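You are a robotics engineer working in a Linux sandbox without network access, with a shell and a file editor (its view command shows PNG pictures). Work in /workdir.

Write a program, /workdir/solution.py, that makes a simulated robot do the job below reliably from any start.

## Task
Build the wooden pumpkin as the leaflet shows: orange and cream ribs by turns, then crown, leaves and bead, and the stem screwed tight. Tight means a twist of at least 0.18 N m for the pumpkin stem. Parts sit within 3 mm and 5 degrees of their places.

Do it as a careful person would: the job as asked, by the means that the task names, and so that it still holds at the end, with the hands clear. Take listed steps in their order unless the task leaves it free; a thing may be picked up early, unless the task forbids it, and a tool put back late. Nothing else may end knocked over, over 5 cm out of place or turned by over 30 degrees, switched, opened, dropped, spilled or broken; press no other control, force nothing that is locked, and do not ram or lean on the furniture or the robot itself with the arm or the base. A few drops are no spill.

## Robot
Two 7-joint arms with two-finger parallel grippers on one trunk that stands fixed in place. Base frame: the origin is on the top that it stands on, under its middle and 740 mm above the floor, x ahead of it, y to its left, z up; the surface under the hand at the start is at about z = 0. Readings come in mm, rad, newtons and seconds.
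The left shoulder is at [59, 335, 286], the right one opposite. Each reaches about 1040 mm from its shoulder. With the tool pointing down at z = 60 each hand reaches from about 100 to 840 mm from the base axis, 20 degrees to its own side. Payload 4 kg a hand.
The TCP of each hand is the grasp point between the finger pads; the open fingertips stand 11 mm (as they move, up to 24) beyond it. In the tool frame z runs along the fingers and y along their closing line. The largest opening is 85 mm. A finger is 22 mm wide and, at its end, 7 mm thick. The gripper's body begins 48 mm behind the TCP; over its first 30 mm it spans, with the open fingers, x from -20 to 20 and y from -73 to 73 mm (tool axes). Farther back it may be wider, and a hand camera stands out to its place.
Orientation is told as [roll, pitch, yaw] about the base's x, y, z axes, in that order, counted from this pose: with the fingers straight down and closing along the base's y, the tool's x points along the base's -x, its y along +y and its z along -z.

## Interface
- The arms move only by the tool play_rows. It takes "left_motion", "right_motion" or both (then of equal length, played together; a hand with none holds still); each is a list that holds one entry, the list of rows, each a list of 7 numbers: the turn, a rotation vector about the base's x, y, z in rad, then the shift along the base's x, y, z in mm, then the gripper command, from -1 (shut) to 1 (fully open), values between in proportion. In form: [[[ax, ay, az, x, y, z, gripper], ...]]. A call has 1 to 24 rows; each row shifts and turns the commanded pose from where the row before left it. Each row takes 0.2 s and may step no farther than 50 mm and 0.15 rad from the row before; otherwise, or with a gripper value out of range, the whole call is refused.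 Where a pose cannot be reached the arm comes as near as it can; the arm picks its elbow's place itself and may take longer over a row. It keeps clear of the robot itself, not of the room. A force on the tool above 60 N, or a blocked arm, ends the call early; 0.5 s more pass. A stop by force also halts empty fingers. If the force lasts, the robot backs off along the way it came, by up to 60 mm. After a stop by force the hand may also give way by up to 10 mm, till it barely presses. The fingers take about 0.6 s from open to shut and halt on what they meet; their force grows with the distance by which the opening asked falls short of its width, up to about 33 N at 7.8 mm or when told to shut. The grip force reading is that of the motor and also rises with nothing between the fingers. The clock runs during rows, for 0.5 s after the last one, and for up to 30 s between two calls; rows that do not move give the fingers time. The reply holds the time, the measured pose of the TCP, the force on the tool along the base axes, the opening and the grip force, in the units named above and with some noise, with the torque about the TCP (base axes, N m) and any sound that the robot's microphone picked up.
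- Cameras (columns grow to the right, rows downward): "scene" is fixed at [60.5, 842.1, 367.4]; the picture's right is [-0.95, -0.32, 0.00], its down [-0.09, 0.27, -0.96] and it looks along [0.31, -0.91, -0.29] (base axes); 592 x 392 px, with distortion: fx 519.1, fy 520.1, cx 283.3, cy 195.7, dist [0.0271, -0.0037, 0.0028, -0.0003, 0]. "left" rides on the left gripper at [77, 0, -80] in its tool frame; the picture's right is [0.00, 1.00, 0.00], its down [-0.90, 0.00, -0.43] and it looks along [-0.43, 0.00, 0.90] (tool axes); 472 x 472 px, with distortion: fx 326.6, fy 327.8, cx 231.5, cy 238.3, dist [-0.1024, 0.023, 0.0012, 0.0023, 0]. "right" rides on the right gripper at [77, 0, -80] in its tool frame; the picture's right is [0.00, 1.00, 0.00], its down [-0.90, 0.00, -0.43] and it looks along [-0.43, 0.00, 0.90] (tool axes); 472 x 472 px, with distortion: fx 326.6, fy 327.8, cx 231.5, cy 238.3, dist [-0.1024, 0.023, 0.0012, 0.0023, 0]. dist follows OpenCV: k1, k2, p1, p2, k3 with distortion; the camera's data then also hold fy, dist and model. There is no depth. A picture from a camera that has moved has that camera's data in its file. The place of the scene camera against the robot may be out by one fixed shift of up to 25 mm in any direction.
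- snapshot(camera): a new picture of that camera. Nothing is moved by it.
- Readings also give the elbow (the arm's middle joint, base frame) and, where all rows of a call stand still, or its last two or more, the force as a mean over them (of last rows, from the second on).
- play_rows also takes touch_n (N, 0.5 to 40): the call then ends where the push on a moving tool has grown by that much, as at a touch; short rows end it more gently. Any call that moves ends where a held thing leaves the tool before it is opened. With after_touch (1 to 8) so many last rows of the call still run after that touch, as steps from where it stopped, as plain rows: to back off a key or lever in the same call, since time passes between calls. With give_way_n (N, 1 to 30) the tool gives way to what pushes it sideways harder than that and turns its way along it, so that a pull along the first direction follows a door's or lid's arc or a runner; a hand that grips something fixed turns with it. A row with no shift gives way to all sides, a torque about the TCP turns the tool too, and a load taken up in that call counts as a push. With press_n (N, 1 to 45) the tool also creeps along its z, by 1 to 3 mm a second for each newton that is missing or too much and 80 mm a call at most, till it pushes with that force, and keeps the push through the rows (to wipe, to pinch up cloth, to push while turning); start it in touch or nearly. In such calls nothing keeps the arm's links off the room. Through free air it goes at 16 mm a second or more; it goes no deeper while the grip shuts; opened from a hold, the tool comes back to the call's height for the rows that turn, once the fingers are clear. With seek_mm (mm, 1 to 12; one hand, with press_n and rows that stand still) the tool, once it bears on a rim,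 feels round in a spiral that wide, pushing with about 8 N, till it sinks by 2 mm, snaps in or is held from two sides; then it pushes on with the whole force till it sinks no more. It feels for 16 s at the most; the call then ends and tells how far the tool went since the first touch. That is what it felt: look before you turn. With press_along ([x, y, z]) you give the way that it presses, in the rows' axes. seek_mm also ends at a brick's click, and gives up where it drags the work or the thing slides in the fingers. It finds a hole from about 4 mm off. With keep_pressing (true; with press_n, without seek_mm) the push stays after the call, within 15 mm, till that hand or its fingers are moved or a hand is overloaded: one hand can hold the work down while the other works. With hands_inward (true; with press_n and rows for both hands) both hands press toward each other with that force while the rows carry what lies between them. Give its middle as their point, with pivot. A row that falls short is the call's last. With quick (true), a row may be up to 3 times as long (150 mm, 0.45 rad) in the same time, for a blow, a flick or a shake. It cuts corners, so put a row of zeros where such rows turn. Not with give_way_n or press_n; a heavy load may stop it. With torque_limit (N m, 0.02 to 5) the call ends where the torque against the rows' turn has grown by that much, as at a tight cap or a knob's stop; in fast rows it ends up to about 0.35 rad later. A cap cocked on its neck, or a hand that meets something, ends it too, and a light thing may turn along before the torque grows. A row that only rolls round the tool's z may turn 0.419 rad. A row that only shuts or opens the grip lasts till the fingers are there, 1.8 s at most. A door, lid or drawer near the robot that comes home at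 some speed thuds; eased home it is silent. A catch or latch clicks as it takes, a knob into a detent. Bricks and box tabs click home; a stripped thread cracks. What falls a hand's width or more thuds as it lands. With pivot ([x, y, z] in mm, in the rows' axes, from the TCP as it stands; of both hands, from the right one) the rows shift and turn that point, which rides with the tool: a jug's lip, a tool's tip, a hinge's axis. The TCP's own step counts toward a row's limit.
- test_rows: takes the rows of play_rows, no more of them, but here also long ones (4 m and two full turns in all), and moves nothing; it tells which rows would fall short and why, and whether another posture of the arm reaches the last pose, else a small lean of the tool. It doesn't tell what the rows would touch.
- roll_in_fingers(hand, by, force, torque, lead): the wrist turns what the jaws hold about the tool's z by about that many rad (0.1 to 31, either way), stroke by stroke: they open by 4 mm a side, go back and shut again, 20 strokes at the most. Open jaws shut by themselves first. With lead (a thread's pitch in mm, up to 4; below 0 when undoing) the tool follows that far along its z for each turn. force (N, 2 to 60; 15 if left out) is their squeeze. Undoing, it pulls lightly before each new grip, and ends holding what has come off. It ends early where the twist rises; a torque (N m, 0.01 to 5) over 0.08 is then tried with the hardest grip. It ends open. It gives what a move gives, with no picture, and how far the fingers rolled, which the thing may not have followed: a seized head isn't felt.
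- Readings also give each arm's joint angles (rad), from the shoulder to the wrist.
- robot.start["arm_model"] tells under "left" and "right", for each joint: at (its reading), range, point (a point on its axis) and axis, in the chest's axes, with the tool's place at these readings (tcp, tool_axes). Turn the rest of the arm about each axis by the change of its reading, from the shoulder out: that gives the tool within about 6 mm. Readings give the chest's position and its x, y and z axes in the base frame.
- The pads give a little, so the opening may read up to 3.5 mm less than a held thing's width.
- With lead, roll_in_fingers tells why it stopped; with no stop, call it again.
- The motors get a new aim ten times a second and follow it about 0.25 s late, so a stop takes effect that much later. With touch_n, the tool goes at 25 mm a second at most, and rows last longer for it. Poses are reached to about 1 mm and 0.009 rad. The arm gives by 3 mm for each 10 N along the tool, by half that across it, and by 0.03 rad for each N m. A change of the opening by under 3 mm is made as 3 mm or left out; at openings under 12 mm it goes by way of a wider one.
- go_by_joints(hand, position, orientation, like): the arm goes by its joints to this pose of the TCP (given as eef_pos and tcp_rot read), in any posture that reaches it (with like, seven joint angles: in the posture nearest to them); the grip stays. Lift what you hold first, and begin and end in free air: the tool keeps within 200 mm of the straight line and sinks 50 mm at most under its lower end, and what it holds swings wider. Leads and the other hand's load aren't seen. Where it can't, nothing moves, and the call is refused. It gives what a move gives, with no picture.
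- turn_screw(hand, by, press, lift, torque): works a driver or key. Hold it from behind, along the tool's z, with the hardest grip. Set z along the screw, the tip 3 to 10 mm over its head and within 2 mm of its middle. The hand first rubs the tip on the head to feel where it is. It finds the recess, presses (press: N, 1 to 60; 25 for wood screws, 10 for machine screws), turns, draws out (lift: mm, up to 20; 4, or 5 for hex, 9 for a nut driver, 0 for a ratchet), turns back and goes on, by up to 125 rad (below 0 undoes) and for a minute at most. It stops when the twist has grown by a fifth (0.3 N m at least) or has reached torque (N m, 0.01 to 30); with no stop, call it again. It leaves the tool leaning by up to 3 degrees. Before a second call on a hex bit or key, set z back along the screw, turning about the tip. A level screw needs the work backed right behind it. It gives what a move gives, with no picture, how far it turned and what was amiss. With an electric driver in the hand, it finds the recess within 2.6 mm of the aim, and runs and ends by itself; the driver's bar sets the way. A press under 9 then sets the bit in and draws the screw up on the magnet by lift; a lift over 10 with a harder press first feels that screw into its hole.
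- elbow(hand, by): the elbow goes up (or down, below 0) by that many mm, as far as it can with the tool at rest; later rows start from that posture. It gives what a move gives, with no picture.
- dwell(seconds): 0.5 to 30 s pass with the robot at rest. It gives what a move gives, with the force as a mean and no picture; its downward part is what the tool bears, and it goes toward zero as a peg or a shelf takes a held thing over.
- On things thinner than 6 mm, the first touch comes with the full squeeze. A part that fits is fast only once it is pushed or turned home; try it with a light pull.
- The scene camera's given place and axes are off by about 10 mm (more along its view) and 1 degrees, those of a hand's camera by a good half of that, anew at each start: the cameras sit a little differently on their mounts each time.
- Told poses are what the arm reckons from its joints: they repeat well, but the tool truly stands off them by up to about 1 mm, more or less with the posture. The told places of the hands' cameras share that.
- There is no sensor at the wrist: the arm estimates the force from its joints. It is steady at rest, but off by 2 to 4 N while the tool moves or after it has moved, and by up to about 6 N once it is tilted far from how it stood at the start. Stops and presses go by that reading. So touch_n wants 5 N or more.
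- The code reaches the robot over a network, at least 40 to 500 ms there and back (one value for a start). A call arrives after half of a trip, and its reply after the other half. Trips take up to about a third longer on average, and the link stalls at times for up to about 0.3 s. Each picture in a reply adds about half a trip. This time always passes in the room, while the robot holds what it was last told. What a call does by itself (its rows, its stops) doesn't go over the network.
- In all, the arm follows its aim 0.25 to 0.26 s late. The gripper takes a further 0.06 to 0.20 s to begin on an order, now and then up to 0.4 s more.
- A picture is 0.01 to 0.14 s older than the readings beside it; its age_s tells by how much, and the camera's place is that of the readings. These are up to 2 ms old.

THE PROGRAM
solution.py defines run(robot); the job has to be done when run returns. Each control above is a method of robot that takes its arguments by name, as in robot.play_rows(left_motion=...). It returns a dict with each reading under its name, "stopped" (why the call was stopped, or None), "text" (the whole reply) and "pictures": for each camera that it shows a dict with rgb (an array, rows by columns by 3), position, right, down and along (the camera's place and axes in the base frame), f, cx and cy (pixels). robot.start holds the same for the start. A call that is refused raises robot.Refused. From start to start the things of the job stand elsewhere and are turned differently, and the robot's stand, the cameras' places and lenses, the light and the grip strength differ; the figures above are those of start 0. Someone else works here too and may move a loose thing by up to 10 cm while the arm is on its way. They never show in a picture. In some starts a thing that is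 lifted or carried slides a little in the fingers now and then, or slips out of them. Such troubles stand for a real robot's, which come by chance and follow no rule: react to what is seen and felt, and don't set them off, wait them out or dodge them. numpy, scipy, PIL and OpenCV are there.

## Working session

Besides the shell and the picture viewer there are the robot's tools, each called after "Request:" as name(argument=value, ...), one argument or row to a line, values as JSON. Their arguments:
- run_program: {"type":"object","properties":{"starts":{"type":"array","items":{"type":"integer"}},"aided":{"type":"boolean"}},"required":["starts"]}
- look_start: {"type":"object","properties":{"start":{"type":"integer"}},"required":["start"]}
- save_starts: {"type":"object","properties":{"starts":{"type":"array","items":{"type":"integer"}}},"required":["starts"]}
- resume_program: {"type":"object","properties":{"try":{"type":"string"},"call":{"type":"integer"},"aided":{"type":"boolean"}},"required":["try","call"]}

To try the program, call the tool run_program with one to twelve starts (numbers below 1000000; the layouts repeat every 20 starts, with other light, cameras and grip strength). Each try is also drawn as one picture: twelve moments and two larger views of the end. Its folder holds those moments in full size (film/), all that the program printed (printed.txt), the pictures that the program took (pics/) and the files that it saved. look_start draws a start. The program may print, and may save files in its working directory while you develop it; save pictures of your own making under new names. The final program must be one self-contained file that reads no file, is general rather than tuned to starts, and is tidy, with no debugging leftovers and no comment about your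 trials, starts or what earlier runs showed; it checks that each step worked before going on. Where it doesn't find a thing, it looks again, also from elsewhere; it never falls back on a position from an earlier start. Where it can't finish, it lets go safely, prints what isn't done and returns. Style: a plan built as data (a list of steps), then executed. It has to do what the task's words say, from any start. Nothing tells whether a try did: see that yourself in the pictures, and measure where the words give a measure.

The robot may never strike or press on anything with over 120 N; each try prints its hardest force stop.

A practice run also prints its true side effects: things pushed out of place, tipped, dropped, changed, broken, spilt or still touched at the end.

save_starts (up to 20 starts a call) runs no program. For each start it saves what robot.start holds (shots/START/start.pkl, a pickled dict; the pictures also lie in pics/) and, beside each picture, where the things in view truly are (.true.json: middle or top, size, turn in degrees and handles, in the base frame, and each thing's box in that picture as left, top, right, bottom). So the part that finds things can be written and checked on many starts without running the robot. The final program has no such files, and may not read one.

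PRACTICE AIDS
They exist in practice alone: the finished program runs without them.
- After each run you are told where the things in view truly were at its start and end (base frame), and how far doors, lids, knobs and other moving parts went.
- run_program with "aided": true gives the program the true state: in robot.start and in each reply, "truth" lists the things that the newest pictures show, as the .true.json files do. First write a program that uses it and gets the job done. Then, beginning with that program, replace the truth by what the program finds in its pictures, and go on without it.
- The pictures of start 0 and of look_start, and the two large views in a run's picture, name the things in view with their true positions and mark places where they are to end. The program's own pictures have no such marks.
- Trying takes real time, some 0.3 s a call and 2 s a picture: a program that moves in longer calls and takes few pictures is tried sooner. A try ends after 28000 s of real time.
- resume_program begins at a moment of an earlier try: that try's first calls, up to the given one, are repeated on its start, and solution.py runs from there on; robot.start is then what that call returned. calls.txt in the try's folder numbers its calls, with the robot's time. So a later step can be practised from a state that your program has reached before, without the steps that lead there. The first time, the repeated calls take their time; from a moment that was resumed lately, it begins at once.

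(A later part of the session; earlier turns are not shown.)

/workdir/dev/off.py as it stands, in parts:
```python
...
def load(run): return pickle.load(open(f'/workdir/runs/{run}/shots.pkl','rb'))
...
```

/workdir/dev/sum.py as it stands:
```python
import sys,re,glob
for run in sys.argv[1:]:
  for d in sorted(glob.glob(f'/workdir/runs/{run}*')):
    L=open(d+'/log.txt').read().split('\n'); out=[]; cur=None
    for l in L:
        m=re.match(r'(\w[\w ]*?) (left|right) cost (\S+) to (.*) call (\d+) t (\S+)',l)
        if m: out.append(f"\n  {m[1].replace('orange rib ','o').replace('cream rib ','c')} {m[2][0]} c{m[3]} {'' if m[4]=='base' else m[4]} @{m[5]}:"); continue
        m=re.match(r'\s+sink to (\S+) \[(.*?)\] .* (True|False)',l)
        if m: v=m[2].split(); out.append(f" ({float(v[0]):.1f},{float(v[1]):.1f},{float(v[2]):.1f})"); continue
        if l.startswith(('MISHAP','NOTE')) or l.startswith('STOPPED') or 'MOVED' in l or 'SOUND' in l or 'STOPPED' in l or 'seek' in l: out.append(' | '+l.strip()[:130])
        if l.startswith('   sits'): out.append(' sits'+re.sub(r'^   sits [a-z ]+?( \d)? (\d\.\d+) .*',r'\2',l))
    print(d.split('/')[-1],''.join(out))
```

```bash
cd /workdir
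sed -i "s/out.append(' | '+l.strip()\[:130\])/out.append(' | '+re.sub(r'play_rows STOPPED: stopped in row \\\\d+ \\\\(\\\\w+ hand\\\\):|; the commanded.*|array|\\\\s(?=\\\\s)','',l.strip())[:110]) if 'torque grew' not in l else None/" dev/sum.py; python dev/sum.py 023_start170 023_start171 023_start172 023_start174 023_start177 023_start178 023_start179 | cut -c1-600
```

```text
023_start170 
  o1 l c1.27  @106: (-0.0,-0.3,0.3) sits1.0
  o2 l c0.39  @132: (-0.5,-0.1,2.3) (-0.3,0.2,2.2) (-0.4,0.1,2.2) sits1.0
  o3 l c0.6  @161: (0.3,0.2,-0.1) sits1.0
  o4 l c0.94  @185: (0.5,0.0,0.0) sits1.0
  o5 l c1.49  @211: (-0.2,0.5,-0.7) sits0.99
  c1 l c0.25  @238: (0.1,0.1,7.4) (0.2,0.2,7.6) (-0.1,0.6,-0.1) sits0.99
  c2 l c0.27  @273: (0.3,-0.2,0.1) sits0.99
  c3 l c0.36  @300: (0.2,-0.1,-0.6) sits1.0
  c4 l c0.85  @325: (0.1,0.2,0.2) sits0.99
  c5 l c2.92  @350: (-0.5,0.3,13.3) (0.1,0.3,8.4) (0.6,0.2,-0.7) sits1.0
  crown l c0.36  @392: (0.1,-0.1,50.5) | [412]  it sank and bears again, or is held from two sides | seek 3.1962779283914244 [0.1 2.6 1.8] sits0.88
  large leaf l c3.42  @417: (-0.6,0.0,27.8) (-0.7,0.3,-0.0) sits0.95 | NOTE drag small leaf right 0.0 [-74.25 74.25 0. ] call 441 | MOVED small leaf (446, ([ 78., 62., 4., -15.])) 453 [ 16. 125. 4. -13.]
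  small leaf r c5.83  @456: (-0.6,-0.3,21.1) (-0.6,-0.2,0.2) sits1.0
  bead l c1.38  @483: (0.5,0.4,19.9) | [504]  it sank and bears again, or is held from two sides | seek -1.1806844682639621 [-1.4 2.4 0.3] sits0.88
  stem l c4.9 [ 300. -200.    0.] @509:
  stem l c1.48  @527: (0.0,1.1,1.1) sits1.0 | MOVED pumpkin base (718, ([376., 268., 92., 90.])) 724 [376. 272. 92. 84.] | MISHAP Lost('the base is not where it was') call 728 sits0.65
023_start171  | MOVED pumpkin base (41, ([176., 59., 92., 177.])) 44 [230. 6. 92. 173.] | MISHAP Lost('the base is not where it was') call 44
  o1 l c2.88  @121: (0.0,-0.2,3.2) (0.0,-0.6,3.1) (0.1,-0.6,3.0) (0.1,0.3,-0.3) sits0.99
  o2 l c1.39  @163: (0.2,0.6,9.1) (-0.1,-0.3,4.7) (-0.2,-0.0,0.4) sits0.99
  o3 l c0.94  @204: (0.1,-0.3,0.1) sits1.0
  o4 l c0.49  @229: (1.2,-0.2,0.2) sits0.99
  o5 l c1.14  @254: | [264]  the held thing left the tool | [264] SOUND ['heard: thud'] | MISHAP Lost('the orange rib 5 is not where it was') call 264
  o5 l c2.13 hand @271:
  o5 r c1.19  @291: (0.5,0.2,7.1) (2.0,0.0,5.7) (1.9,-0.1,4.9) (0.6,-0.1,4.0) (0.3,0.2,-0.7) sits0.99
  c1 r c0.23  @332: (-1.1,0.0,4.7) (-1.5,-0.2,-0.0) sits0.99
  c2 r c0.24  @359: (-0.0,-0.3,-0.6) sits0.99
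  c3 r c0.39  @382: (-0.5,-0.2,10.3) (0.1,0.5,-0.6) sits0.99
  c4 r c0.68  @423: (-0.3,-0.1,0.2) sits0.93
  c5 r c1.05  @450: (-1.3,0.3,4.8) (-2.0,0.3,-0.5) sits0.99
  crown l c2.75  @479: (0.3,-0.2,40.2) (-0.0,0.0,7.4) sits0.96
  large leaf l c1.38  @505: (0.0,-0.4,28.4) (-0.3,-0.1,-0.0) sits0.94
  small leaf r c5.12  @531: (-0.0,-0.1,19.7) (0.5,-0.1,0.6) sits0.97
  bead r c1.23  @556: (-0.2,0.1,20.1) | seek -1.1738458432687366 [1.3 1.3 4.6] sits0.98
  stem r c2.95 [ 419.44 -411.22   14.57] @579:
  stem l c12.02 [350. 500.   0.] @597:
  stem l c1.01  @618: (0.3,-0.6,0.3) sits0.95 sits0.75
023_start172 
  o1 r c0.61  @109: (0.8,-0.1,0.6) sits0.92
  o2 r c0.6  @136: (-0.5,0.3,4.5) (-0.6,0.1,0.3) sits1.0
  o3 r c0.46  @162: (-0.6,0.3,11.7) (-0.6,0.4,0.1) sits1.0
  o4 r c1.32  @203: (-0.3,-0.2,10.2) (0.2,-0.2,-0.7) sits0.99
  o5 r c1.55  @242: (-1.6,-0.1,2.0) sits0.99
  c1 r c0.23  @268: (-0.6,0.1,-0.1) sits1.0
  c2 r c0.41  @293: (-0.3,0.1,11.1) (-0.9,0.3,4.5) (-0.9,0.5,0.1) sits0.99
  c3 r c1.06  @332: (0.4,-0.6,-1.0) sits0.99
  c4 r c1.9  @357: (-0.1,0.2,4.6) (-0.6,0.1,4.0) (-0.4,-0.2,-0.4) sits0.9
  c5 l c6.74  @387: (-0.1,0.0,8.4) (0.5,-0.1,-1.4) sits1.0
  crown l c1.65  @425: (-0.1,-0.3,39.8) (-0.1,-0.0,7.7) sits0.93
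  large leaf r c4.95  @449: | MISHAP Lost('the large leaf is not where it was') call 460 | MOVED large leaf (456, ([255., 385., 4., 122.])) 465 [253. 333. 4. 126.]
  large leaf l c5.3  @468: (-0.1,0.4,28.2) (0.3,0.1,0.6) sits0.98
  small leaf r c1.51  @494: (-0.1,-0.0,20.2) (-0.0,0.4,0.0) sits0.97
  bead r c1.61  @521: (-0.7,0.5,20.9) | [539]  it sank and bears again, or is held from two sides | seek -0.18622334559535147 [ 0.9 -0.5 -0.5] sits0.94
  stem r c4.3 [319.44 311.22  14.57] @544:
  stem r c8.32 [300. 300.   0.] @563:
  stem r c2.98  @583: | [594]  the held thing left the tool | MISHAP Lost('the stem is not where it was') call 594 | MOVED pumpkin stem (588, ([300., 302., 23., 120.])) 598 [333. 261. 23. 116.]
  stem r c2.51  @601: (0.4,-0.3,0.6) sits1.0 | MOVED pumpkin base (722, ([ 315., -207., 92., -61.])) 725 [ 315. -207. 92. -64.] | MOVED pumpkin base (725, ([ 315., -207., 92., -64.])) 728 [ 315. -206. 92. -68.] | MOVED pumpkin base (734, ([ 316., -206., 92., -70.])) 740 [ 317. -208. 92. -73.] | MISHAP Lost('the base is not where it was') call 744 | MOVED pumpkin base (759, ([ 317., -208., 92., -73.])) 883 [ 313. -208. 92. 124.] | MOVED pumpkin base (889, ([ 313., -207., 92., 120.])) 892 [ 313. -207. 92. 116.] | MOVED pumpkin base (892, ([ 313., -207., 92., 116.])) 895 [ 313. -207. 92. 111.] | 
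023_start174 
  o1 l c2.89  @104: (-0.1,0.1,-0.0) sits0.98
  o2 l c1.37  @130: (-0.2,-0.6,-0.1) sits1.0
  o3 l c0.9  @154: (0.2,-0.6,0.1) sits0.99
  o4 l c0.45  @179: (-0.0,-0.2,0.2) sits1.0
  o5 l c1.52  @204: (-0.1,-0.1,-0.4) sits0.99
  c1 r c0.97  @230: (0.4,0.3,-0.7) sits0.99
  c2 r c0.3  @257: (0.7,0.8,-0.6) sits1.0
  c3 r c0.45  @282: (0.9,0.2,0.1) sits0.99
  c4 r c0.57  @307: (-0.0,0.9,8.8) (0.2,-0.4,-0.6) sits0.99
  c5 r c1.12  @345: (-0.3,-0.4,3.7) (-0.2,-0.5,-0.6) sits1.0
  crown r c1.36  @372: (-0.5,0.7,39.6) (-0.7,0.0,7.5) sits0.96
  large leaf l c1.84  @397: (-0.5,-0.4,27.6) (-0.5,-0.7,0.5) sits0.95 | NOTE drag small leaf right 2.24 [ 90.93 -52.5 0. ] call 422 | MOVED small leaf (427, ([ 198., -289., 4., 25.])) 434 [ 280. -336. 4. 24.]
  small leaf r c2.26  @437: (1.1,0.7,28.9) | [459]  it sank and bears again, or is held from two sides | seek -0.54493425094023 [-0.4 -0.9 1.4] sits0.98
  bead r c0.68  @464: (-0.5,-0.5,11.9) (-0.7,-0.4,-0.8) sits0.98
  stem r c4.8 [ 550. -350.    0.] @489:
  stem r c0.65  @507: (0.7,0.7,0.5) sits0.97 | MOVED pumpkin base (713, ([ 235., 43., 92., -179.])) 716 [237. 43. 92. 180.] | MISHAP Lost('the base is not where it was') call 720 | MOVED pumpkin base (738, ([237., 43., 92., 180.])) 862 [236. 42. 92. 169.] | MOVED pumpkin base (889, ([236., 46., 93., 166.])) 892 [236. 49. 93. 162.] | MOVED pumpkin base (892, ([236., 49., 93., 162.])) 895 [238. 51. 93. 158.] | MOVED pumpkin base (895, ([238., 51., 93., 158.])) 898 [242. 53. 93. 152.] | MISHAP Lost('the base is not where it was') call 902 | MOVED pumpkin base (919, ([241., 55., 92., 152.])) 1043 
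023_start177 
  o1 l c0.6  @110: (0.3,-0.3,0.2) sits0.91
  o2 l c0.4  @136: (0.0,-0.1,0.9) sits0.99
  o3 l c0.52  @161: (0.8,0.5,-0.1) sits0.98
  o4 l c0.71  @186: (0.3,-0.1,0.0) sits0.99
  o5 l c1.14  @210: (-0.3,-0.5,-0.7) sits1.0
  c1 l c0.23  @235: (-0.1,0.4,0.1) sits0.96
  c2 l c0.24  @259: (-0.7,0.4,-0.2) sits0.97
  c3 l c0.34  @284: (-0.1,0.1,-0.7) sits0.96
  c4 l c0.85  @309: (-0.5,0.4,0.2) sits0.99 | MISHAP Lost('the cream rib 4 is not where it was') call 335 sits0.98
  c5 r c2.52  @338: (-0.6,-0.5,4.6) (-0.8,-0.4,4.2) (-0.9,-0.2,3.9) (0.2,-0.1,-2.1) sits0.99
  crown l c1.25  @381: (-0.7,0.1,40.2) (-0.1,0.1,8.0) sits0.92
  large leaf l c2.96  @408: (0.4,0.6,28.6) (0.4,0.7,28.3) (-0.0,-0.2,27.9) (0.1,0.7,0.1) sits0.91
  small leaf r c4.61  @443: (-0.2,0.1,30.2) | seek 30.263317887847876 [-1.5 -0.1 5.3] (-0.2,-0.4,30.4) | seek 30.16918563380321 [-0.3 1. 5. ] (0.8,1.4,30.5) | seek 30.460569322127327 [ 0.1 -2.7 5.6] (0.4,-1.0,30.4) | [502]  it sank and bears again, or is held from two sides | seek 1.5536872991399662 [-0.1 -1.1 2.1] (7.0,0.2,1.4) sits0.56 | MISHAP Lost('the small leaf is not where it was') call 508 sits0.57 | MISHAP NoWay('the small leaf is not to be found') call 583 | MISHAP NoWay('the small leaf is not to be found') call 660 | MISHAP NoWay('the small leaf is not to be found') call 738 | STOPP
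023_start178 
  o1 l c1.26  @106: (0.6,-0.4,-0.1) sits0.97
  o2 l c0.4  @130: (-0.3,0.2,4.2) (-0.5,0.2,0.2) sits0.9
  o3 l c0.62  @166: | [208]  the held thing left the tool | MISHAP Lost('the orange rib 3 is not where it was') call 208 sits0.29
  o3 l c1.56 hand @218: | [227]  the held thing left the tool | MISHAP Lost('the orange rib 3 is not where it was') call 227
  o3 l c3.89 hand @249: | [260]  the held thing left the tool | MISHAP Lost('the orange rib 3 is not where it was') call 260
  o3 l c1.71 hand @267: | MISHAP Lost('the orange rib 3 is not where it was') call 286 | MISHAP NoWay('the orange rib 3 is not to be found') call 358 | MISHAP NoWay('the orange rib 3 is not to be found') call 430 | STOPPED the orange rib 3 is not to be found
023_start179 
  o1 r c1.01  @105: (-1.0,-0.2,4.4) (-1.2,0.5,0.4) sits0.98
  o2 r c1.04  @132: (-0.6,0.9,3.7) (-0.8,1.4,-0.2) sits0.97
  o3 r c1.06  @157: (-0.8,-0.4,-0.1) sits0.98
  o4 r c1.17  @182: (0.3,0.1,0.1) sits0.99
  o5 r c1.23  @208: (-0.2,-0.0,-0.2) sits0.99
  c1 r c3.02  @230: (-0.1,0.4,-0.9) sits0.99
  c2 r c2.78  @254: (-0.5,0.2,4.1) (-0.5,-0.3,0.5) sits0.99
  c3 r c2.79  @280: (0.9,0.3,0.1) sits0.95
  c4 r c3.18  @306: (0.5,0.4,8.6) (0.5,0.3,-0.4) sits0.99
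  c5 r c3.39  @346: | MISHAP NoWay('the right hand has no clear way') call 355
  c5 r c0.84  @355: | MISHAP NoWay('the right hand has no clear way') call 355
  c5 r c0.84  @355: | MISHAP NoWay('the right hand has no clear way') call 355 | STOPPED the right hand has no clear way
```

```bash
cd /workdir; for s in 166 170; do echo == $s; grep -E "stroke|probe" runs/023_start$s/log.txt | cut -c1-150 | head -62; done
```

```text
== 166
   stroke 0 1.57 [376.  -98.1 227.4] 23.4 [-0.7 -1.7 -0.7] [ 0.07 -0.55 -0.17] True
   stroke 1 3.14 [376.3 -98.2 227.2] 23.4 [ 0.3 -0.6 -0.4] [-0.03 -0.41 -0.04] False
   stroke 2 5.24 [376.4 -98.4 227.2] 23.4 [-1.  -1.3 -1.9] [-0.12 -0.45 -0.14] False
   stroke 3 7.33 [376.6 -98.6 226.8] 23.1 [ 2.5 -3.1 -0.6] [ 0.04 -0.49  0.05] False
   stroke 4 9.42 [376.4 -98.6 226.3] 23.4 [ 1.5 -2.  -0.9] [ 0.05 -0.43 -0.06] False
   stroke 5 11.52 [376.5 -98.5 226.6] 23.1 [ 2.7 -1.7 -1.3] [ 0.02 -0.45 -0.22] False
   stroke 6 13.61 [376.4 -98.3 227.2] 23.1 [-1.3 -0.5 -0.9] [ 0.08 -0.68 -0.17] False
   stroke 7 15.71 [376.4 -97.9 226.8] 23.1 [-0.6  1.5 -4.3] [-0.26 -0.32 -0.11] False
   stroke 8 17.8 [376.7 -98.4 227.3] 23.1 [-0.1  0.1 -1.6] [-0.07 -0.29 -0.15] False
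   stroke 9 19.9 [376.3 -98.3 226.9] 23.1 [ 0.8 -0.7 -0.6] [-0.14 -0.13 -0.11] False
   stroke 10 21.99 [376.3 -98.5 227.1] 23.1 [-0.5 -2.  -1.1] [-0.02 -0.36 -0.12] False
   stroke 11 24.09 [376.2 -98.5 227.1] 22.8 [ 0.7 -0.8 -1.8] [-0.03 -0.37 -0.1 ] False
   stroke 12 24.88 [376.4 -98.1 227.3] 22.8 [-0.7 -1.5 -2.1] [ 0.13 -0.36 -0.25] True
      probe 24.98 -0.13 -0.18 [-1.1 -1.2 -1.9] 22.8 [-37.0, -115.0, 83.0, [376.0, -98.0, 198.0]]
      probe 25.08 -0.08 -0.08 [-0.7 -1.2 -1.6] 22.8 [-37.0, -121.0, 83.0, [376.0, -98.0, 198.0]]
      probe 25.18 -0.09 -0.14 [-1.5 -0.5 -1.9] 22.8 [-37.0, -126.0, 83.0, [376.0, -98.0, 198.0]]
      probe 25.28 0.08 0.04 [-0.1  0.2 -1.4] 22.8 [-37.0, -132.0, 82.0, [376.0, -98.0, 198.0]]
      probe 25.38 0.05 0.02 [ 0.  -0.2 -1.5] 22.8 [-37.0, -137.0, 82.0, [376.0, -98.0, 198.0]]
      probe 25.48 -0.01 -0.04 [ 0.1 -0.7 -1.3] 22.8 [-37.0, -143.0, 82.0, [376.0, -98.0, 198.0]]
      probe 25.58 -0.12 -0.16 [-0.1 -1.  -1.6] 22.8 [-37.0, -149.0, 82.0, [376.0, -98.0, 198.0]]
      probe 25.68 -0.07 -0.11 [-0.3 -1.  -0.8] 22.8 [-37.0, -155.0, 82.0, [376.0, -98.0, 198.0]]
      probe 25.78 0.01 -0.05 [-0.3 -1.  -1.1] 22.8 [-37.0, -160.0, 82.0, [376.0, -98.0, 198.0]]
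      probe 25.88 0.11 0.07 [-0.5 -0.7 -1.2] 22.8 [-37.0, -166.0, 82.0, [376.0, -98.0, 198.0]]
      probe 25.98 0.0 -0.04 [-0.4 -1.2 -0.4] 23.1 [-37.0, -171.0, 82.0, [376.0, -98.0, 198.0]]
      probe 26.08 0.03 -0.06 [-0.9 -1.3 -1.5] 23.1 [-37.0, -176.0, 82.0, [376.0, -98.0, 198.0]]
      probe 26.18 0.23 0.13 [-0.3 -0.6 -1.7] 23.1 [-37.0, 178.0, 82.0, [376.0, -98.0, 198.0]]
      probe 26.28 0.16 -0.03 [-0.8 -1.3 -1.6] 23.1 [-37.0, 173.0, 82.0, [376.0, -98.0, 198.0]]
      probe 26.38 0.14 0.03 [ 0.1 -1.3 -2.2] 23.4 [-37.0, 168.0, 82.0, [376.0, -98.0, 198.0]]
      probe 26.48 0.07 -0.05 [ 0.6 -1.4 -1.6] 24.5 [-37.0, 166.0, 82.0, [376.0, -98.0, 198.0]]
      probe 26.58 0.2 0.13 [-0.9 -1.5 -2. ] 25.2 [-37.0, 166.0, 82.0, [376.0, -98.0, 198.0]]
      probe 26.68 0.16 0.07 [-1.  -0.8 -1.4] 25.5 [-37.0, 166.0, 82.0, [376.0, -98.0, 198.0]]
      probe 26.78 0.12 0.05 [-1.3 -0.7 -1.7] 26.2 [-37.0, 166.0, 82.0, [376.0, -98.0, 198.0]]
      probe 26.88 0.08 0.03 [-2.1 -1.1 -1.6] 26.2 [-37.0, 166.0, 82.0, [376.0, -98.0, 198.0]]
      probe 26.98 -0.01 -0.03 [-1.8 -0.6 -1.3] 26.2 [-37.0, 166.0, 82.0, [376.0, -98.0, 198.0]]
      probe 27.08 -0.17 -0.19 [-1.1 -1.2  1.8] 25.9 [-37.0, 166.0, 82.0, [376.0, -98.0, 198.0]]
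      probe 27.18 -0.06 -0.08 [-1.4 -1.9  1.6] 25.2 [-37.0, 166.0, 82.0, [376.0, -98.0, 198.0]]
      probe 27.28 -0.11 -0.11 [-1.4 -1.6  1.8] 24.5 [-37.0, 166.0, 82.0, [376.0, -98.0, 198.0]]
      probe 27.38 -0.21 -0.2 [-0.6 -2.3  2.5] 23.1 [-37.0, 166.0, 83.0, [376.0, -98.0, 198.0]]
      probe 27.48 0.1 -0.02 [-0.4 -1.2 -0.7] 23.1 [-37.0, 165.0, 82.0, [376.0, -98.0, 198.0]]
      probe 27.58 0.11 -0.05 [-0.1 -1.2 -1. ] 23.4 [-37.0, 161.0, 82.0, [376.0, -98.0, 198.0]]
      probe 27.68 0.21 0.1 [-1.  -0.7 -0.8] 24.8 [-37.0, 161.0, 82.0, [376.0, -98.0, 198.0]]
      probe 27.78 0.01 -0.06 [-1.3 -1.8  1.2] 25.5 [-37.0, 160.0, 82.0, [376.0, -98.0, 198.0]]
      probe 27.88 0.27 0.23 [-0.8 -0.9  1.7] 25.9 [-37.0, 160.0, 82.0, [376.0, -98.0, 198.0]]
      probe 27.98 0.02 -0.01 [-1.8 -2.2  2.7] 26.2 [-37.0, 160.0, 82.0, [376.0, -98.0, 198.0]]
      probe 28.08 0.11 0.12 [-2.5 -0.9  3. ] 26.2 [-37.0, 160.0, 82.0, [376.0, -98.0, 198.0]]
      probe 28.18 0.06 0.04 [-1.2 -1.   2.3] 25.9 [-37.0, 160.0, 82.0, [376.0, -98.0, 198.0]]
      probe 28.28 -0.17 -0.19 [-1.6 -1.5 -0.9] 25.5 [-37.0, 160.0, 82.0, [376.0, -98.0, 198.0]]
      probe 28.38 -0.17 -0.18 [-1.4 -0.3 -0.6] 24.8 [-37.0, 160.0, 83.0, [376.0, -98.0, 198.0]]
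      probe 28.48 -0.1 -0.09 [-1.7 -1.8  1.5] 24.1 [-37.0, 160.0, 83.0, [376.0, -98.0, 198.0]]
      probe 28.58 -0.03 -0.08 [-0.7 -1.7  1.9] 22.8 [-37.0, 160.0, 83.0, [376.0, -98.0, 198.0]]
      probe 28.68 0.49 0.34 [-2.2 -1.1 -0.8] 23.4 [-37.0, 158.0, 82.0, [376.0, -98.0, 198.0]]
      probe 28.78 0.18 0.07 [-0.8 -0.5  1.6] 24.8 [-37.0, 157.0, 82.0, [376.0, -98.0, 198.0]]
      probe 28.88 0.06 -0.03 [-1.4 -0.8 -0.8] 25.2 [-37.0, 157.0, 82.0, [376.0, -98.0, 198.0]]
== 170
   stroke 0 2.09 [376.3 270.3 227.5] 23.7 [-4.1  5.2  0.7] [-0.76 -0.17  0.08] False
   stroke 1 4.19 [376.4 270.1 227.7] 23.1 [-4.4  4.3  0. ] [-0.67 -0.29  0.19] False
   stroke 2 6.28 [376.2 270.3 228.4] 23.1 [-5.5 -0.4 -0.4] [-0.35 -0.39  0.06] False
   stroke 3 8.38 [375.8 270.  228.2] 23.1 [-6.1  1.   0.3] [-0.4  -0.09  0.07] False
   stroke 4 10.47 [376.3 270.1 227.7] 23.1 [-4.8  2.3 -1.2] [-0.61 -0.2   0.14] False
   stroke 5 12.57 [376.  270.  227.7] 23.1 [-6.   2.4  1.8] [-0.41 -0.56  0.08] False
   stroke 6 14.66 [376.1 270.  227.7] 23.1 [-4.9  5.5  1. ] [-0.6  -0.28  0.09] False
   stroke 7 16.76 [376.3 270.1 227.6] 23.1 [-6.2  2.4 -1.8] [-0.44 -0.45 -0.06] False
   stroke 8 18.85 [376.  270.1 227.9] 23.1 [-5.5  6.3  2.5] [-0.86 -0.23  0.04] False
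   stroke 9 20.94 [375.9 269.9 227.7] 23.1 [-6.2  2.4  1.2] [-0.42 -0.19 -0.11] False
   stroke 10 23.04 [376.  270.1 228. ] 23.1 [-7.5  3.2 -0.8] [-0.52 -0.39  0.16] False
   stroke 11 25.13 [376.1 270.2 227.8] 22.8 [-5.3  3.  -0.9] [-0.64 -0.3  -0.03] False
   stroke 12 25.71 [377.4 270.  228. ] 22.8 [-1.4  3.   0.3] [-0.51 -0.13  0.  ] True
      probe 25.81 0.24 0.14 [-2.2  1.8 -0.6] 22.8 [102.0, 106.0, -31.0, [377.0, 271.0, 198.0]]
      probe 25.91 0.21 0.11 [-2.   2.5  0.1] 22.8 [102.0, 100.0, -31.0, [377.0, 271.0, 198.0]]
      probe 26.01 0.13 0.05 [-1.8  2.6 -0.3] 22.8 [102.0, 94.0, -31.0, [377.0, 271.0, 198.0]]
      probe 26.11 0.21 0.13 [-1.8  2.  -0.1] 22.8 [102.0, 90.0, -31.0, [377.0, 271.0, 198.0]]
      probe 26.21 0.25 0.16 [-1.6  1.5 -0.7] 23.1 [102.0, 84.0, -31.0, [377.0, 271.0, 198.0]]
      probe 26.31 0.36 0.21 [-2.1  2.7 -1.3] 23.1 [102.0, 78.0, -31.0, [377.0, 271.0, 198.0]]
      probe 26.41 0.55 0.4 [-1.2  3.4 -0.7] 23.1 [102.0, 74.0, -31.0, [377.0, 271.0, 198.0]]
      probe 26.51 0.58 0.42 [-2.5  2.3 -1.1] 23.1 [102.0, 68.0, -31.0, [377.0, 271.0, 198.0]]
      probe 26.61 0.53 0.38 [-2.   3.7 -0.3] 23.7 [102.0, 64.0, -32.0, [377.0, 271.0, 198.0]]
      probe 26.71 0.41 0.26 [-3.2  2.7 -2.3] 24.3 [101.0, 62.0, -32.0, [377.0, 271.0, 198.0]]
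      probe 26.81 0.35 0.25 [-1.4  2.1 -1.5] 24.9 [99.0, 59.0, -34.0, [378.0, 272.0, 198.0]]
      probe 26.91 0.52 0.38 [-6.4  3.9 -0.2] 25.5 [99.0, 59.0, -34.0, [378.0, 272.0, 198.0]]
      probe 27.01 0.34 0.29 [-5.8  4.1  0.5] 26.1 [99.0, 58.0, -35.0, [378.0, 272.0, 198.0]]
      probe 27.11 0.31 0.25 [-5.8  3.7  1.4] 26.4 [99.0, 58.0, -35.0, [378.0, 272.0, 198.0]]
      probe 27.21 0.23 0.19 [-4.7  1.9  0.5] 26.4 [99.0, 58.0, -35.0, [378.0, 272.0, 198.0]]
      probe 27.31 0.45 0.42 [-1.1  7.3  2.7] 26.1 [99.0, 58.0, -34.0, [378.0, 272.0, 198.0]]
      probe 27.41 0.26 0.24 [1.2 6.2 0.7] 25.5 [99.0, 58.0, -34.0, [378.0, 272.0, 198.0]]
      probe 27.51 0.07 0.07 [-0.6  8.   1. ] 24.9 [99.0, 58.0, -34.0, [378.0, 272.0, 198.0]]
      probe 27.61 -0.11 -0.1 [-0.4  7.2 -0.1] 24.0 [99.0, 58.0, -34.0, [378.0, 272.0, 198.0]]
      probe 27.71 0.21 0.17 [ 0.4  7.4 -0.4] 22.8 [98.0, 57.0, -35.0, [378.0, 272.0, 198.0]]
      probe 27.81 -0.02 0.12 [1.2 5.  0.7] 23.1 [97.0, 55.0, -36.0, [379.0, 271.0, 198.0]]
      probe 27.91 0.33 0.2 [1.3 3.6 1.4] 24.0 [96.0, 52.0, -37.0, [379.0, 270.0, 198.0]]
      probe 28.01 0.37 0.26 [0.1 2.8 2.8] 24.9 [95.0, 51.0, -38.0, [379.0, 270.0, 198.0]]
      probe 28.11 0.24 0.18 [0.9 2.2 2.2] 25.5 [95.0, 51.0, -38.0, [379.0, 270.0, 198.0]]
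      probe 28.21 0.23 0.21 [1.9 3.8 2.5] 26.1 [95.0, 50.0, -38.0, [379.0, 270.0, 198.0]]
      probe 28.31 0.29 0.25 [1.5 4.  1.4] 26.4 [95.0, 50.0, -39.0, [379.0, 269.0, 198.0]]
      probe 28.41 0.28 0.25 [2.9 5.  1.3] 26.4 [94.0, 49.0, -39.0, [379.0, 269.0, 198.0]]
      probe 28.51 0.19 0.18 [2.5 4.4 0.7] 26.1 [94.0, 49.0, -39.0, [378.0, 269.0, 198.0]]
      probe 28.61 0.08 0.06 [3.6 3.5 1.2] 25.5 [94.0, 49.0, -39.0, [378.0, 269.0, 198.0]]
      probe 28.71 0.07 0.06 [2.4 3.5 2.9] 24.9 [94.0, 49.0, -39.0, [379.0, 269.0, 198.0]]
      probe 28.81 -0.03 -0.04 [3.3 1.3 1.5] 24.0 [94.0, 49.0, -39.0, [379.0, 269.0, 198.0]]
      probe 28.91 0.19 0.08 [3.6 2.  1.2] 22.8 [94.0, 48.0, -40.0, [378.0, 269.0, 198.0]]
      probe 29.01 0.4 0.36 [1.1 1.  2.5] 23.7 [92.0, 46.0, -41.0, [378.0, 268.0, 198.0]]
      probe 29.11 0.49 0.41 [ 0.2 -0.9  2.6] 24.0 [90.0, 44.0, -43.0, [376.0, 268.0, 198.0]]
      probe 29.21 0.2 0.18 [ 0.5 -1.3  2.4] 24.9 [90.0, 43.0, -44.0, [376.0, 268.0, 198.0]]
      probe 29.31 0.4 0.3 [0.8 0.1 2.5] 25.5 [90.0, 42.0, -44.0, [376.0, 268.0, 198.0]]
      probe 29.41 0.21 0.19 [-4.5  5.9  0. ] 25.5 [84.0, 37.0, -49.0, [376.0, 272.0, 198.0]]
   stroke 0 0.52 [377.2 271.8 228.6] 22.8 [-2.2  4.  -0.8] [-0.73 -0.4   0.05] True
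   stroke 1 0.52 [377.  271.9 228.7] 22.8 [-2.5  2.8  0.6] [-0.53 -0.44  0.3 ] True
   stroke 2 0.56 [376.9 271.9 228.8] 23.1 [-2.4  3.1 -0.1] [-0.63 -0.39  0.13] True
   stroke 3 0.56 [376.7 272.  229. ] 23.1 [-2.   3.  -0.6] [-0.64 -0.37  0.03] True
   stroke 4 0.56 [376.8 272.3 229. ] 23.1 [-1.9  1.9  0.1] [-0.43 -0.29  0.03] True
   stroke 5 0.58 [376.7 272.4 229.2] 23.1 [-1.7  2.6  0.7] [-0.5  -0.36  0.21] True
   stroke 6 0.58 [376.6 272.5 229.3] 23.1 [-2.1  1.2 -0.1] [-0.36 -0.4   0.14] True
   stroke 7 0.58 [376.5 272.5 229.4] 23.1 [-2.   2.6 -0.9] [-0.59 -0.4   0.15] True
   stroke 8 0.58 [376.4 272.4 229.5] 23.1 [-2.2  1.9 -1.3] [-0.42 -0.34  0.42] True
   stroke 9 0.58 [376.3 272.5 229.7] 23.1 [-1.   2.2 -0.2] [-0.51 -0.08  0.25] True
   stroke 10 0.62 [376.2 272.6 229.8] 23.1 [-1.4  3.6  0.5] [-0.55 -0.19  0.08] True
   stroke 11 0.62 [376.2 272.6 230. ] 23.1 [-0.6  3.9  0.4] [-0.63 -0.11  0.19] True
```

```bash
cd /workdir; export OMP_NUM_THREADS=1; cat > dev/r5.py <<'E'
import pickle,re,numpy as np,ast
np.set_printoptions(precision=2,suppress=True,linewidth=220)
for s in (164,165,166,170,171,172,174):
    d=f'/workdir/runs/023_start{s}/'; L=open(d+'log.txt').read().split('\n')
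    calls=pickle.load(open(d+'calls.pkl','rb')); gf=[max(r['left_gripper_force'],r['right_gripper_force']) for n,nm,k,r in calls if 'torque_limit' in k]
    st=[];pr=[]
    for l in L:
        if l.startswith('   stroke') and not pr: st.append((float(l.split()[2]),float(re.findall(r'\[(.*?)\]',l)[2].split()[2])))
        if l.startswith('      probe'):
            v=l.split(); tail=ast.literal_eval(l[l.index(']')+1:].split(None,1)[1]); w=float(l[l.index(']')+1:].split()[0])
            pr.append((float(v[1]),float(v[2]),float(v[3]),w,tail[0] if tail[0] is not None else np.nan,tail[1]))
        if 'MISHAP' in l and pr: break
    pr=np.array(pr); rel=np.unwrap(np.radians(pr[:,4]-pr[:,5])); rel+=pr[0,0]-rel[0]
    print(s,'grip',np.median(gf),'free Mz',np.mean([m for _,m in st[:-1]]).round(2),np.std([m for _,m in st[:-1]]).round(2),'last',st[-1])
    n=26
    print('  rel  ',rel[:n]);print('  Mz   ',pr[:n,1]);print('  width',pr[:n,3]);print('  base ',(pr[:n,4]-pr[0,4]+180)%360-180, 'final rel',rel[-1].round(2))
E
python dev/r5.py
```

```text
164 grip 36.8 free Mz 0.06 0.07 last (25.72, -0.12)
  rel   [25.82 25.92 26.03 26.12 26.2  26.31 26.36 26.47 26.52 26.61 26.64 26.71 26.71 26.73 26.75 26.75]
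  Mz    [0.3  0.17 0.25 0.2  0.34 0.53 0.43 0.45 0.68 0.42 0.48 0.49 0.51 0.58 0.47 0.11]
  width [22.7 22.7 22.7 23.2 23.2 23.2 23.2 23.2 23.2 23.5 23.5 23.5 23.5 24.3 25.1 25.7]
  base  [  0.   0.   0.   0.   0.   0.  -2.  -2.  -4.  -4.  -7.  -9. -14. -14. -14. -17.] final rel 26.75
165 grip 35.8 free Mz 0.11 0.08 last (25.9, -0.01)
  rel   [26.   26.1  26.19 26.3  26.4  26.49 26.56 26.65 26.7  26.75 26.79 26.8  26.79 26.8 ]
  Mz    [0.34 0.29 0.4  0.47 0.58 0.63 0.71 0.73 0.7  0.77 0.63 0.59 0.57 0.49]
  width [23.1 23.1 23.1 23.1 23.1 23.1 23.1 23.5 23.5 23.5 23.9 24.4 24.8 25.2]
  base  [  0.   0.   0.   0.   0.   0.  -1.  -1.  -3.  -5.  -8. -11. -14. -17.] final rel 26.8
166 grip 21.9 free Mz -0.11 0.07 last (24.88, -0.25)
  rel   [24.98 25.08 25.17 25.28 25.36 25.47 25.57 25.68 25.77 25.87 25.96 26.04 26.15 26.24 26.32 26.36 26.36 26.36 26.36 26.36 26.36 26.36 26.36 26.36 26.36 26.38]
  Mz    [-0.13 -0.08 -0.09  0.08  0.05 -0.01 -0.12 -0.07  0.01  0.11  0.    0.03  0.23  0.16  0.14  0.07  0.2   0.16  0.12  0.08 -0.01 -0.17 -0.06 -0.11 -0.21  0.1 ]
  width [22.8 22.8 22.8 22.8 22.8 22.8 22.8 22.8 22.8 22.8 23.1 23.1 23.1 23.1 23.4 24.5 25.2 25.5 26.2 26.2 26.2 25.9 25.2 24.5 23.1 23.1]
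  base  [0. 0. 0. 0. 0. 0. 0. 0. 0. 0. 0. 0. 0. 0. 0. 0. 0. 0. 0. 0. 0. 0. 0. 0. 0. 0.] final rel 26.52
170 grip 23.9 free Mz 0.06 0.09 last (25.71, 0.0)
  rel   [25.81 25.91 26.02 26.09 26.19 26.3  26.37 26.47 26.54 26.56 26.58 26.58 26.6  26.6  26.6  26.6  26.6  26.6  26.6  26.6  26.61 26.65 26.65 26.65 26.67 26.67]
  Mz    [ 0.24  0.21  0.13  0.21  0.25  0.36  0.55  0.58  0.53  0.41  0.35  0.52  0.34  0.31  0.23  0.45  0.26  0.07 -0.11  0.21 -0.02  0.33  0.37  0.24  0.23  0.29]
  width [22.8 22.8 22.8 22.8 23.1 23.1 23.1 23.1 23.7 24.3 24.9 25.5 26.1 26.4 26.4 26.1 25.5 24.9 24.  22.8 23.1 24.  24.9 25.5 26.1 26.4]
  base  [ 0.  0.  0.  0.  0.  0.  0.  0.  0. -1. -3. -3. -3. -3. -3. -3. -3. -3. -3. -4. -5. -6. -7. -7. -7. -7.] final rel 26.7
171 grip 21.8 free Mz 0.07 0.06 last (25.9, 0.08)
  rel   [26.   26.1  26.21 26.3  26.4  26.49 26.58 26.66 26.75 26.79 26.79 26.79 26.8  26.8  26.8  26.8  26.8  26.79 26.79 26.82 26.89 26.91 26.93 26.93 26.93 26.93]
  Mz    [ 0.19  0.26  0.21  0.17  0.23  0.31  0.34  0.48  0.51  0.4   0.38  0.34  0.32  0.3   0.2   0.15  0.11 -0.06  0.05  0.44  0.55  0.43  0.42  0.49  0.3   0.32]
  width [22.8 22.8 22.8 22.8 22.8 22.8 23.2 23.2 23.2 23.9 25.1 25.5 25.8 26.2 25.8 25.5 25.1 23.9 23.2 23.2 23.2 24.3 25.1 25.5 25.8 26.2]
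  base  [0. 0. 0. 0. 0. 0. 0. 0. 0. 0. 0. 0. 0. 0. 0. 0. 0. 0. 0. 0. 0. 0. 0. 0. 0. 0.] final rel 27.01
172 grip 35.849999999999994 free Mz -0.05 0.06 last (25.47, -0.1)
  rel   [25.57 25.67 25.76 25.87 25.97 26.06 26.16 26.25 26.34 26.44 26.51 26.58 26.63 26.67 26.67 26.69 26.69 26.7 ]
  Mz    [-0.05  0.09  0.15  0.17  0.15  0.21  0.1   0.21  0.33  0.5   0.32  0.53  0.55  0.66  0.24  0.34  0.54  0.17]
  width [22.7 22.7 22.7 22.7 22.7 22.7 22.7 23.2 23.2 23.2 23.2 23.7 23.7 23.7 24.  24.3 25.3 25.6]
  base  [  0.   0.   0.   0.   0.   0.   0.   0.   0.   0.  -1.  -2.  -4.  -7. -11. -13. -13. -16.] final rel 26.7
174 grip 21.8 free Mz -0.01 0.04 last (25.88, -0.05)
  rel   [25.98 26.07 26.15 26.24 26.26 26.28 26.28 26.28 26.28 26.28 26.28 26.28 26.28 26.28 26.31 26.38 26.38 26.4  26.4  26.4  26.4  26.4  26.4  26.4  26.4  26.4 ]
  Mz    [ 0.23  0.27  0.34  0.47  0.45  0.27  0.18  0.18  0.19  0.16  0.13  0.07 -0.05  0.    0.35  0.46  0.33  0.38  0.29  0.27  0.13  0.05 -0.03 -0.03 -0.11  0.23]
  width [22.7 23.2 23.2 23.7 24.3 25.3 25.6 25.9 26.4 25.9 25.6 25.3 24.  22.7 23.2 23.7 24.3 25.3 25.6 25.9 25.9 25.9 25.6 24.8 24.  22.7]
  base  [0. 0. 0. 0. 0. 0. 0. 0. 0. 0. 0. 0. 0. 0. 0. 0. 0. 0. 0. 0. 0. 0. 0. 0. 0. 0.] final rel 26.52
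```

```bash
cd /workdir
sed -n '/orange rib 3 left cost 0.62/,/call 286/p' runs/023_start178/log.txt | cut -c1-230
```

```text
orange rib 3 left cost 0.62 to base call 166 t 417.5 cpu 59
   measure orange rack 0.92 712 [ 0.05 -0.15 -0.1 ] [ 1.02 -1.11  0.43]
   gripped True 6.0 6 [-0.1 -0.7  0.1]
   measure base 0.9 523 [ 0.27 -0.39 -0.32] [-1.79 -1.58 -1.58]
   hold orange rib 3 0.76 32 [-2.89 -0.11  3.31] [-0.21 -0.    0.05] width 6.0 TRUE [ 1.35  0.28 13.95] tilt 1 (mine 0.3) yaw 78.0 (mine 78.3)
   hold orange rib 3 0.76 31 [-0.   -0.03 -0.  ] [ 0.01 -0.   -0.03] width 6.0 TRUE [-1.54  0.21 17.26] tilt 1 (mine 0.3) yaw 78.0 (mine 78.3)
   hold orange rib 3 0.41 68 [-8.89 -1.93 10.06] [  0.  191.7   0. ] width 6.0 TRUE [-1.12  2.62  6.31] tilt 1 (mine 11.0) yaw -180.0 (mine 180.0)
   side pads 1.0 52 [-0.11 -1.93 -0.28]
   hold orange rib 3 0.44 73 [-9.5  -1.69 10.21] [  0.   214.41  -0.  ] width 6.0 TRUE [-0.65  1.9   6.47] tilt 0 (mine 12.4) yaw -180.0 (mine -179.9)
   side pads 1.0 53 [-0.58 -1.69 -0.17]
   [208] play_rows STOPPED: stopped in row 5 (left hand): the held thing left the tool; the commanded pose is now the measured one
MISHAP Lost('the orange rib 3 is not where it was') call 208
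checkpoint 208 mishap t 536.4
   measure base 0.79 804 [0.16 0.37 0.55] [-0.18 -1.13  3.22]
   sits orange rib 3 0.29 33 [-0.97 -0.03  0.2 ] [ 8.99 -8.87 37.51] TRUE [ 44.89 -49.81  -0.47] tilt 0 (mine 0.1) yaw 6.0 (mine 78.5)
   search orange rib 3 at [368. 392.   0.] 400 call 212
   guess orange rib 3 0.63 [498.64 423.81   3.  ] -132
   search orange rib 3 at [498.64 423.81   3.  ] 266.03397569761586 call 215
   settle orange rib 3 [(0.84, 0.84, 93), (0.25, 0.25, 20)] TRUE [ 3.38 -2.71 11.  ] tilt 91 (mine 90.0) yaw -129.0 (mine -138.6)
orange rib 3 left cost 1.56 to hand call 218 t 556.5 cpu 63
   measure orange rib 3 0.59 68 [3.67 0.   0.33] [  0.   -0.  -33.5]
   gripped True 23.2 21 [ 1.8 -0.6 -0.4]
   [227] play_rows STOPPED: stopped in row 3 (left hand): the held thing left the tool; the commanded pose is now the measured one
MISHAP Lost('the orange rib 3 is not where it was') call 227
checkpoint 227 mishap t 572.8
   search orange rib 3 at [432. 408.   0.] 400 call 228
   guess orange rib 3 0.6 [490.42 435.17   3.  ] -140
   search orange rib 3 at [490.42 435.17   3.  ] 266.03397569761586 call 231
   settle orange rib 3 [(0.59, 0.59, 61), (0.24, 0.24, 17)] TRUE [ 3.88 -0.32 11.  ] tilt 93 (mine 90.0) yaw -124.0 (mine -132.6)
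   guess orange rib 3 0.47 [490.63 431.95   3.  ] -139
   search orange rib 3 at [490.63 431.95   3.  ] 266.03397569761586 call 234
   settle orange rib 3 [(0.57, 0.57, 59), (0.28, 0.28, 20)] TRUE [ 2.38 -1.56 11.  ] tilt 93 (mine 90.0) yaw -124.0 (mine -126.7)
   guess orange rib 3 0.47 [489.87 433.47   3.  ] -139
   search orange rib 3 at [489.87 433.47   3.  ] 266.03397569761586 call 237
   settle orange rib 3 [(0.6, 0.6, 62), (0.21, 0.21, 16)] TRUE [ 3.77 -0.21 11.  ] tilt 93 (mine 90.0) yaw -124.0 (mine -132.3)
   guess orange rib 3 0.46 [489.87 432.71   3.  ] -139
   search orange rib 3 at [489.87 432.71   3.  ] 266.03397569761586 call 240
   settle orange rib 3 [(0.58, 0.58, 59), (0.29, 0.29, 18)] TRUE [ 2.23 -1.36 11.  ] tilt 93 (mine 90.0) yaw -124.0 (mine -126.4)
   guess orange rib 3 0.46 [489.87 433.47   3.  ] -139
   search orange rib 3 at [489.87 433.47   3.  ] 266.03397569761586 call 243
   settle orange rib 3 [(0.59, 0.59, 61), (0.18, 0.18, 13)] TRUE [ 3.64 -0.18 11.  ] tilt 93 (mine 90.0) yaw -124.0 (mine -132.0)
   guess orange rib 3 0.46 [489.87 432.71   3.  ] -139
   search orange rib 3 at [489.87 432.71   3.  ] 266.03397569761586 call 246
   settle orange rib 3 [(0.71, 0.71, 80), (0.24, 0.24, 19)] TRUE [ 0.51  0.49 11.  ] tilt 93 (mine 90.0) yaw -124.0 (mine -127.7)
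orange rib 3 left cost 3.89 to hand call 249 t 633.2 cpu 80
   measure orange rib 3 0.6 49 [-4.17 -0.    4.88] [ 0.    0.   43.97]
   gripped True 22.0 21 [ 1.5 -0.7 -0.5]
   [260] play_rows STOPPED: stopped in row 6 (left hand): the held thing left the tool; the commanded pose is now the measured one
MISHAP Lost('the orange rib 3 is not where it was') call 260
checkpoint 260 mishap t 656.6
   search orange rib 3 at [408. 420.   0.] 400 call 261
   guess orange rib 3 0.7 [431.19 327.14   3.  ] 61
   search orange rib 3 at [431.19 327.14   3.  ] 266.03397569761586 call 264
   settle orange rib 3 [(0.62, 0.62, 88), (0.28, 0.28, 33)] TRUE [ 0.27  2.1  12.  ] tilt 84 (mine 90.0) yaw 63.0 (mine 60.6)
orange rib 3 left cost 1.71 to hand call 267 t 671.7 cpu 83
   measure orange rib 3 0.71 74 [4.55 0.   0.58] [-0.    0.   37.94]
   gripped True 20.5 21 [ 1.2 -0.7  0.5]
   hold orange rib 3 0.65 57 [ 0.15 -1.17 -1.22] [ -5.49 187.4   10.82] width 20.5 TRUE [ -0.96  -1.3  -11.77] tilt 39 (mine 51.1) yaw 150.0 (mine 137.5)
   hold orange rib 3 0.6 53 [ 0.38 -1.52 -6.58] [-2.34 79.53 13.42] width 20.5 TRUE [-0.4  -0.91 -6.1 ] tilt 39 (mine 46.3) yaw 150.0 (mine 135.6)
   gripped True 0.0 6 [-1.1  0.   0.9]
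MISHAP Lost('the orange rib 3 is not where it was') call 286
```

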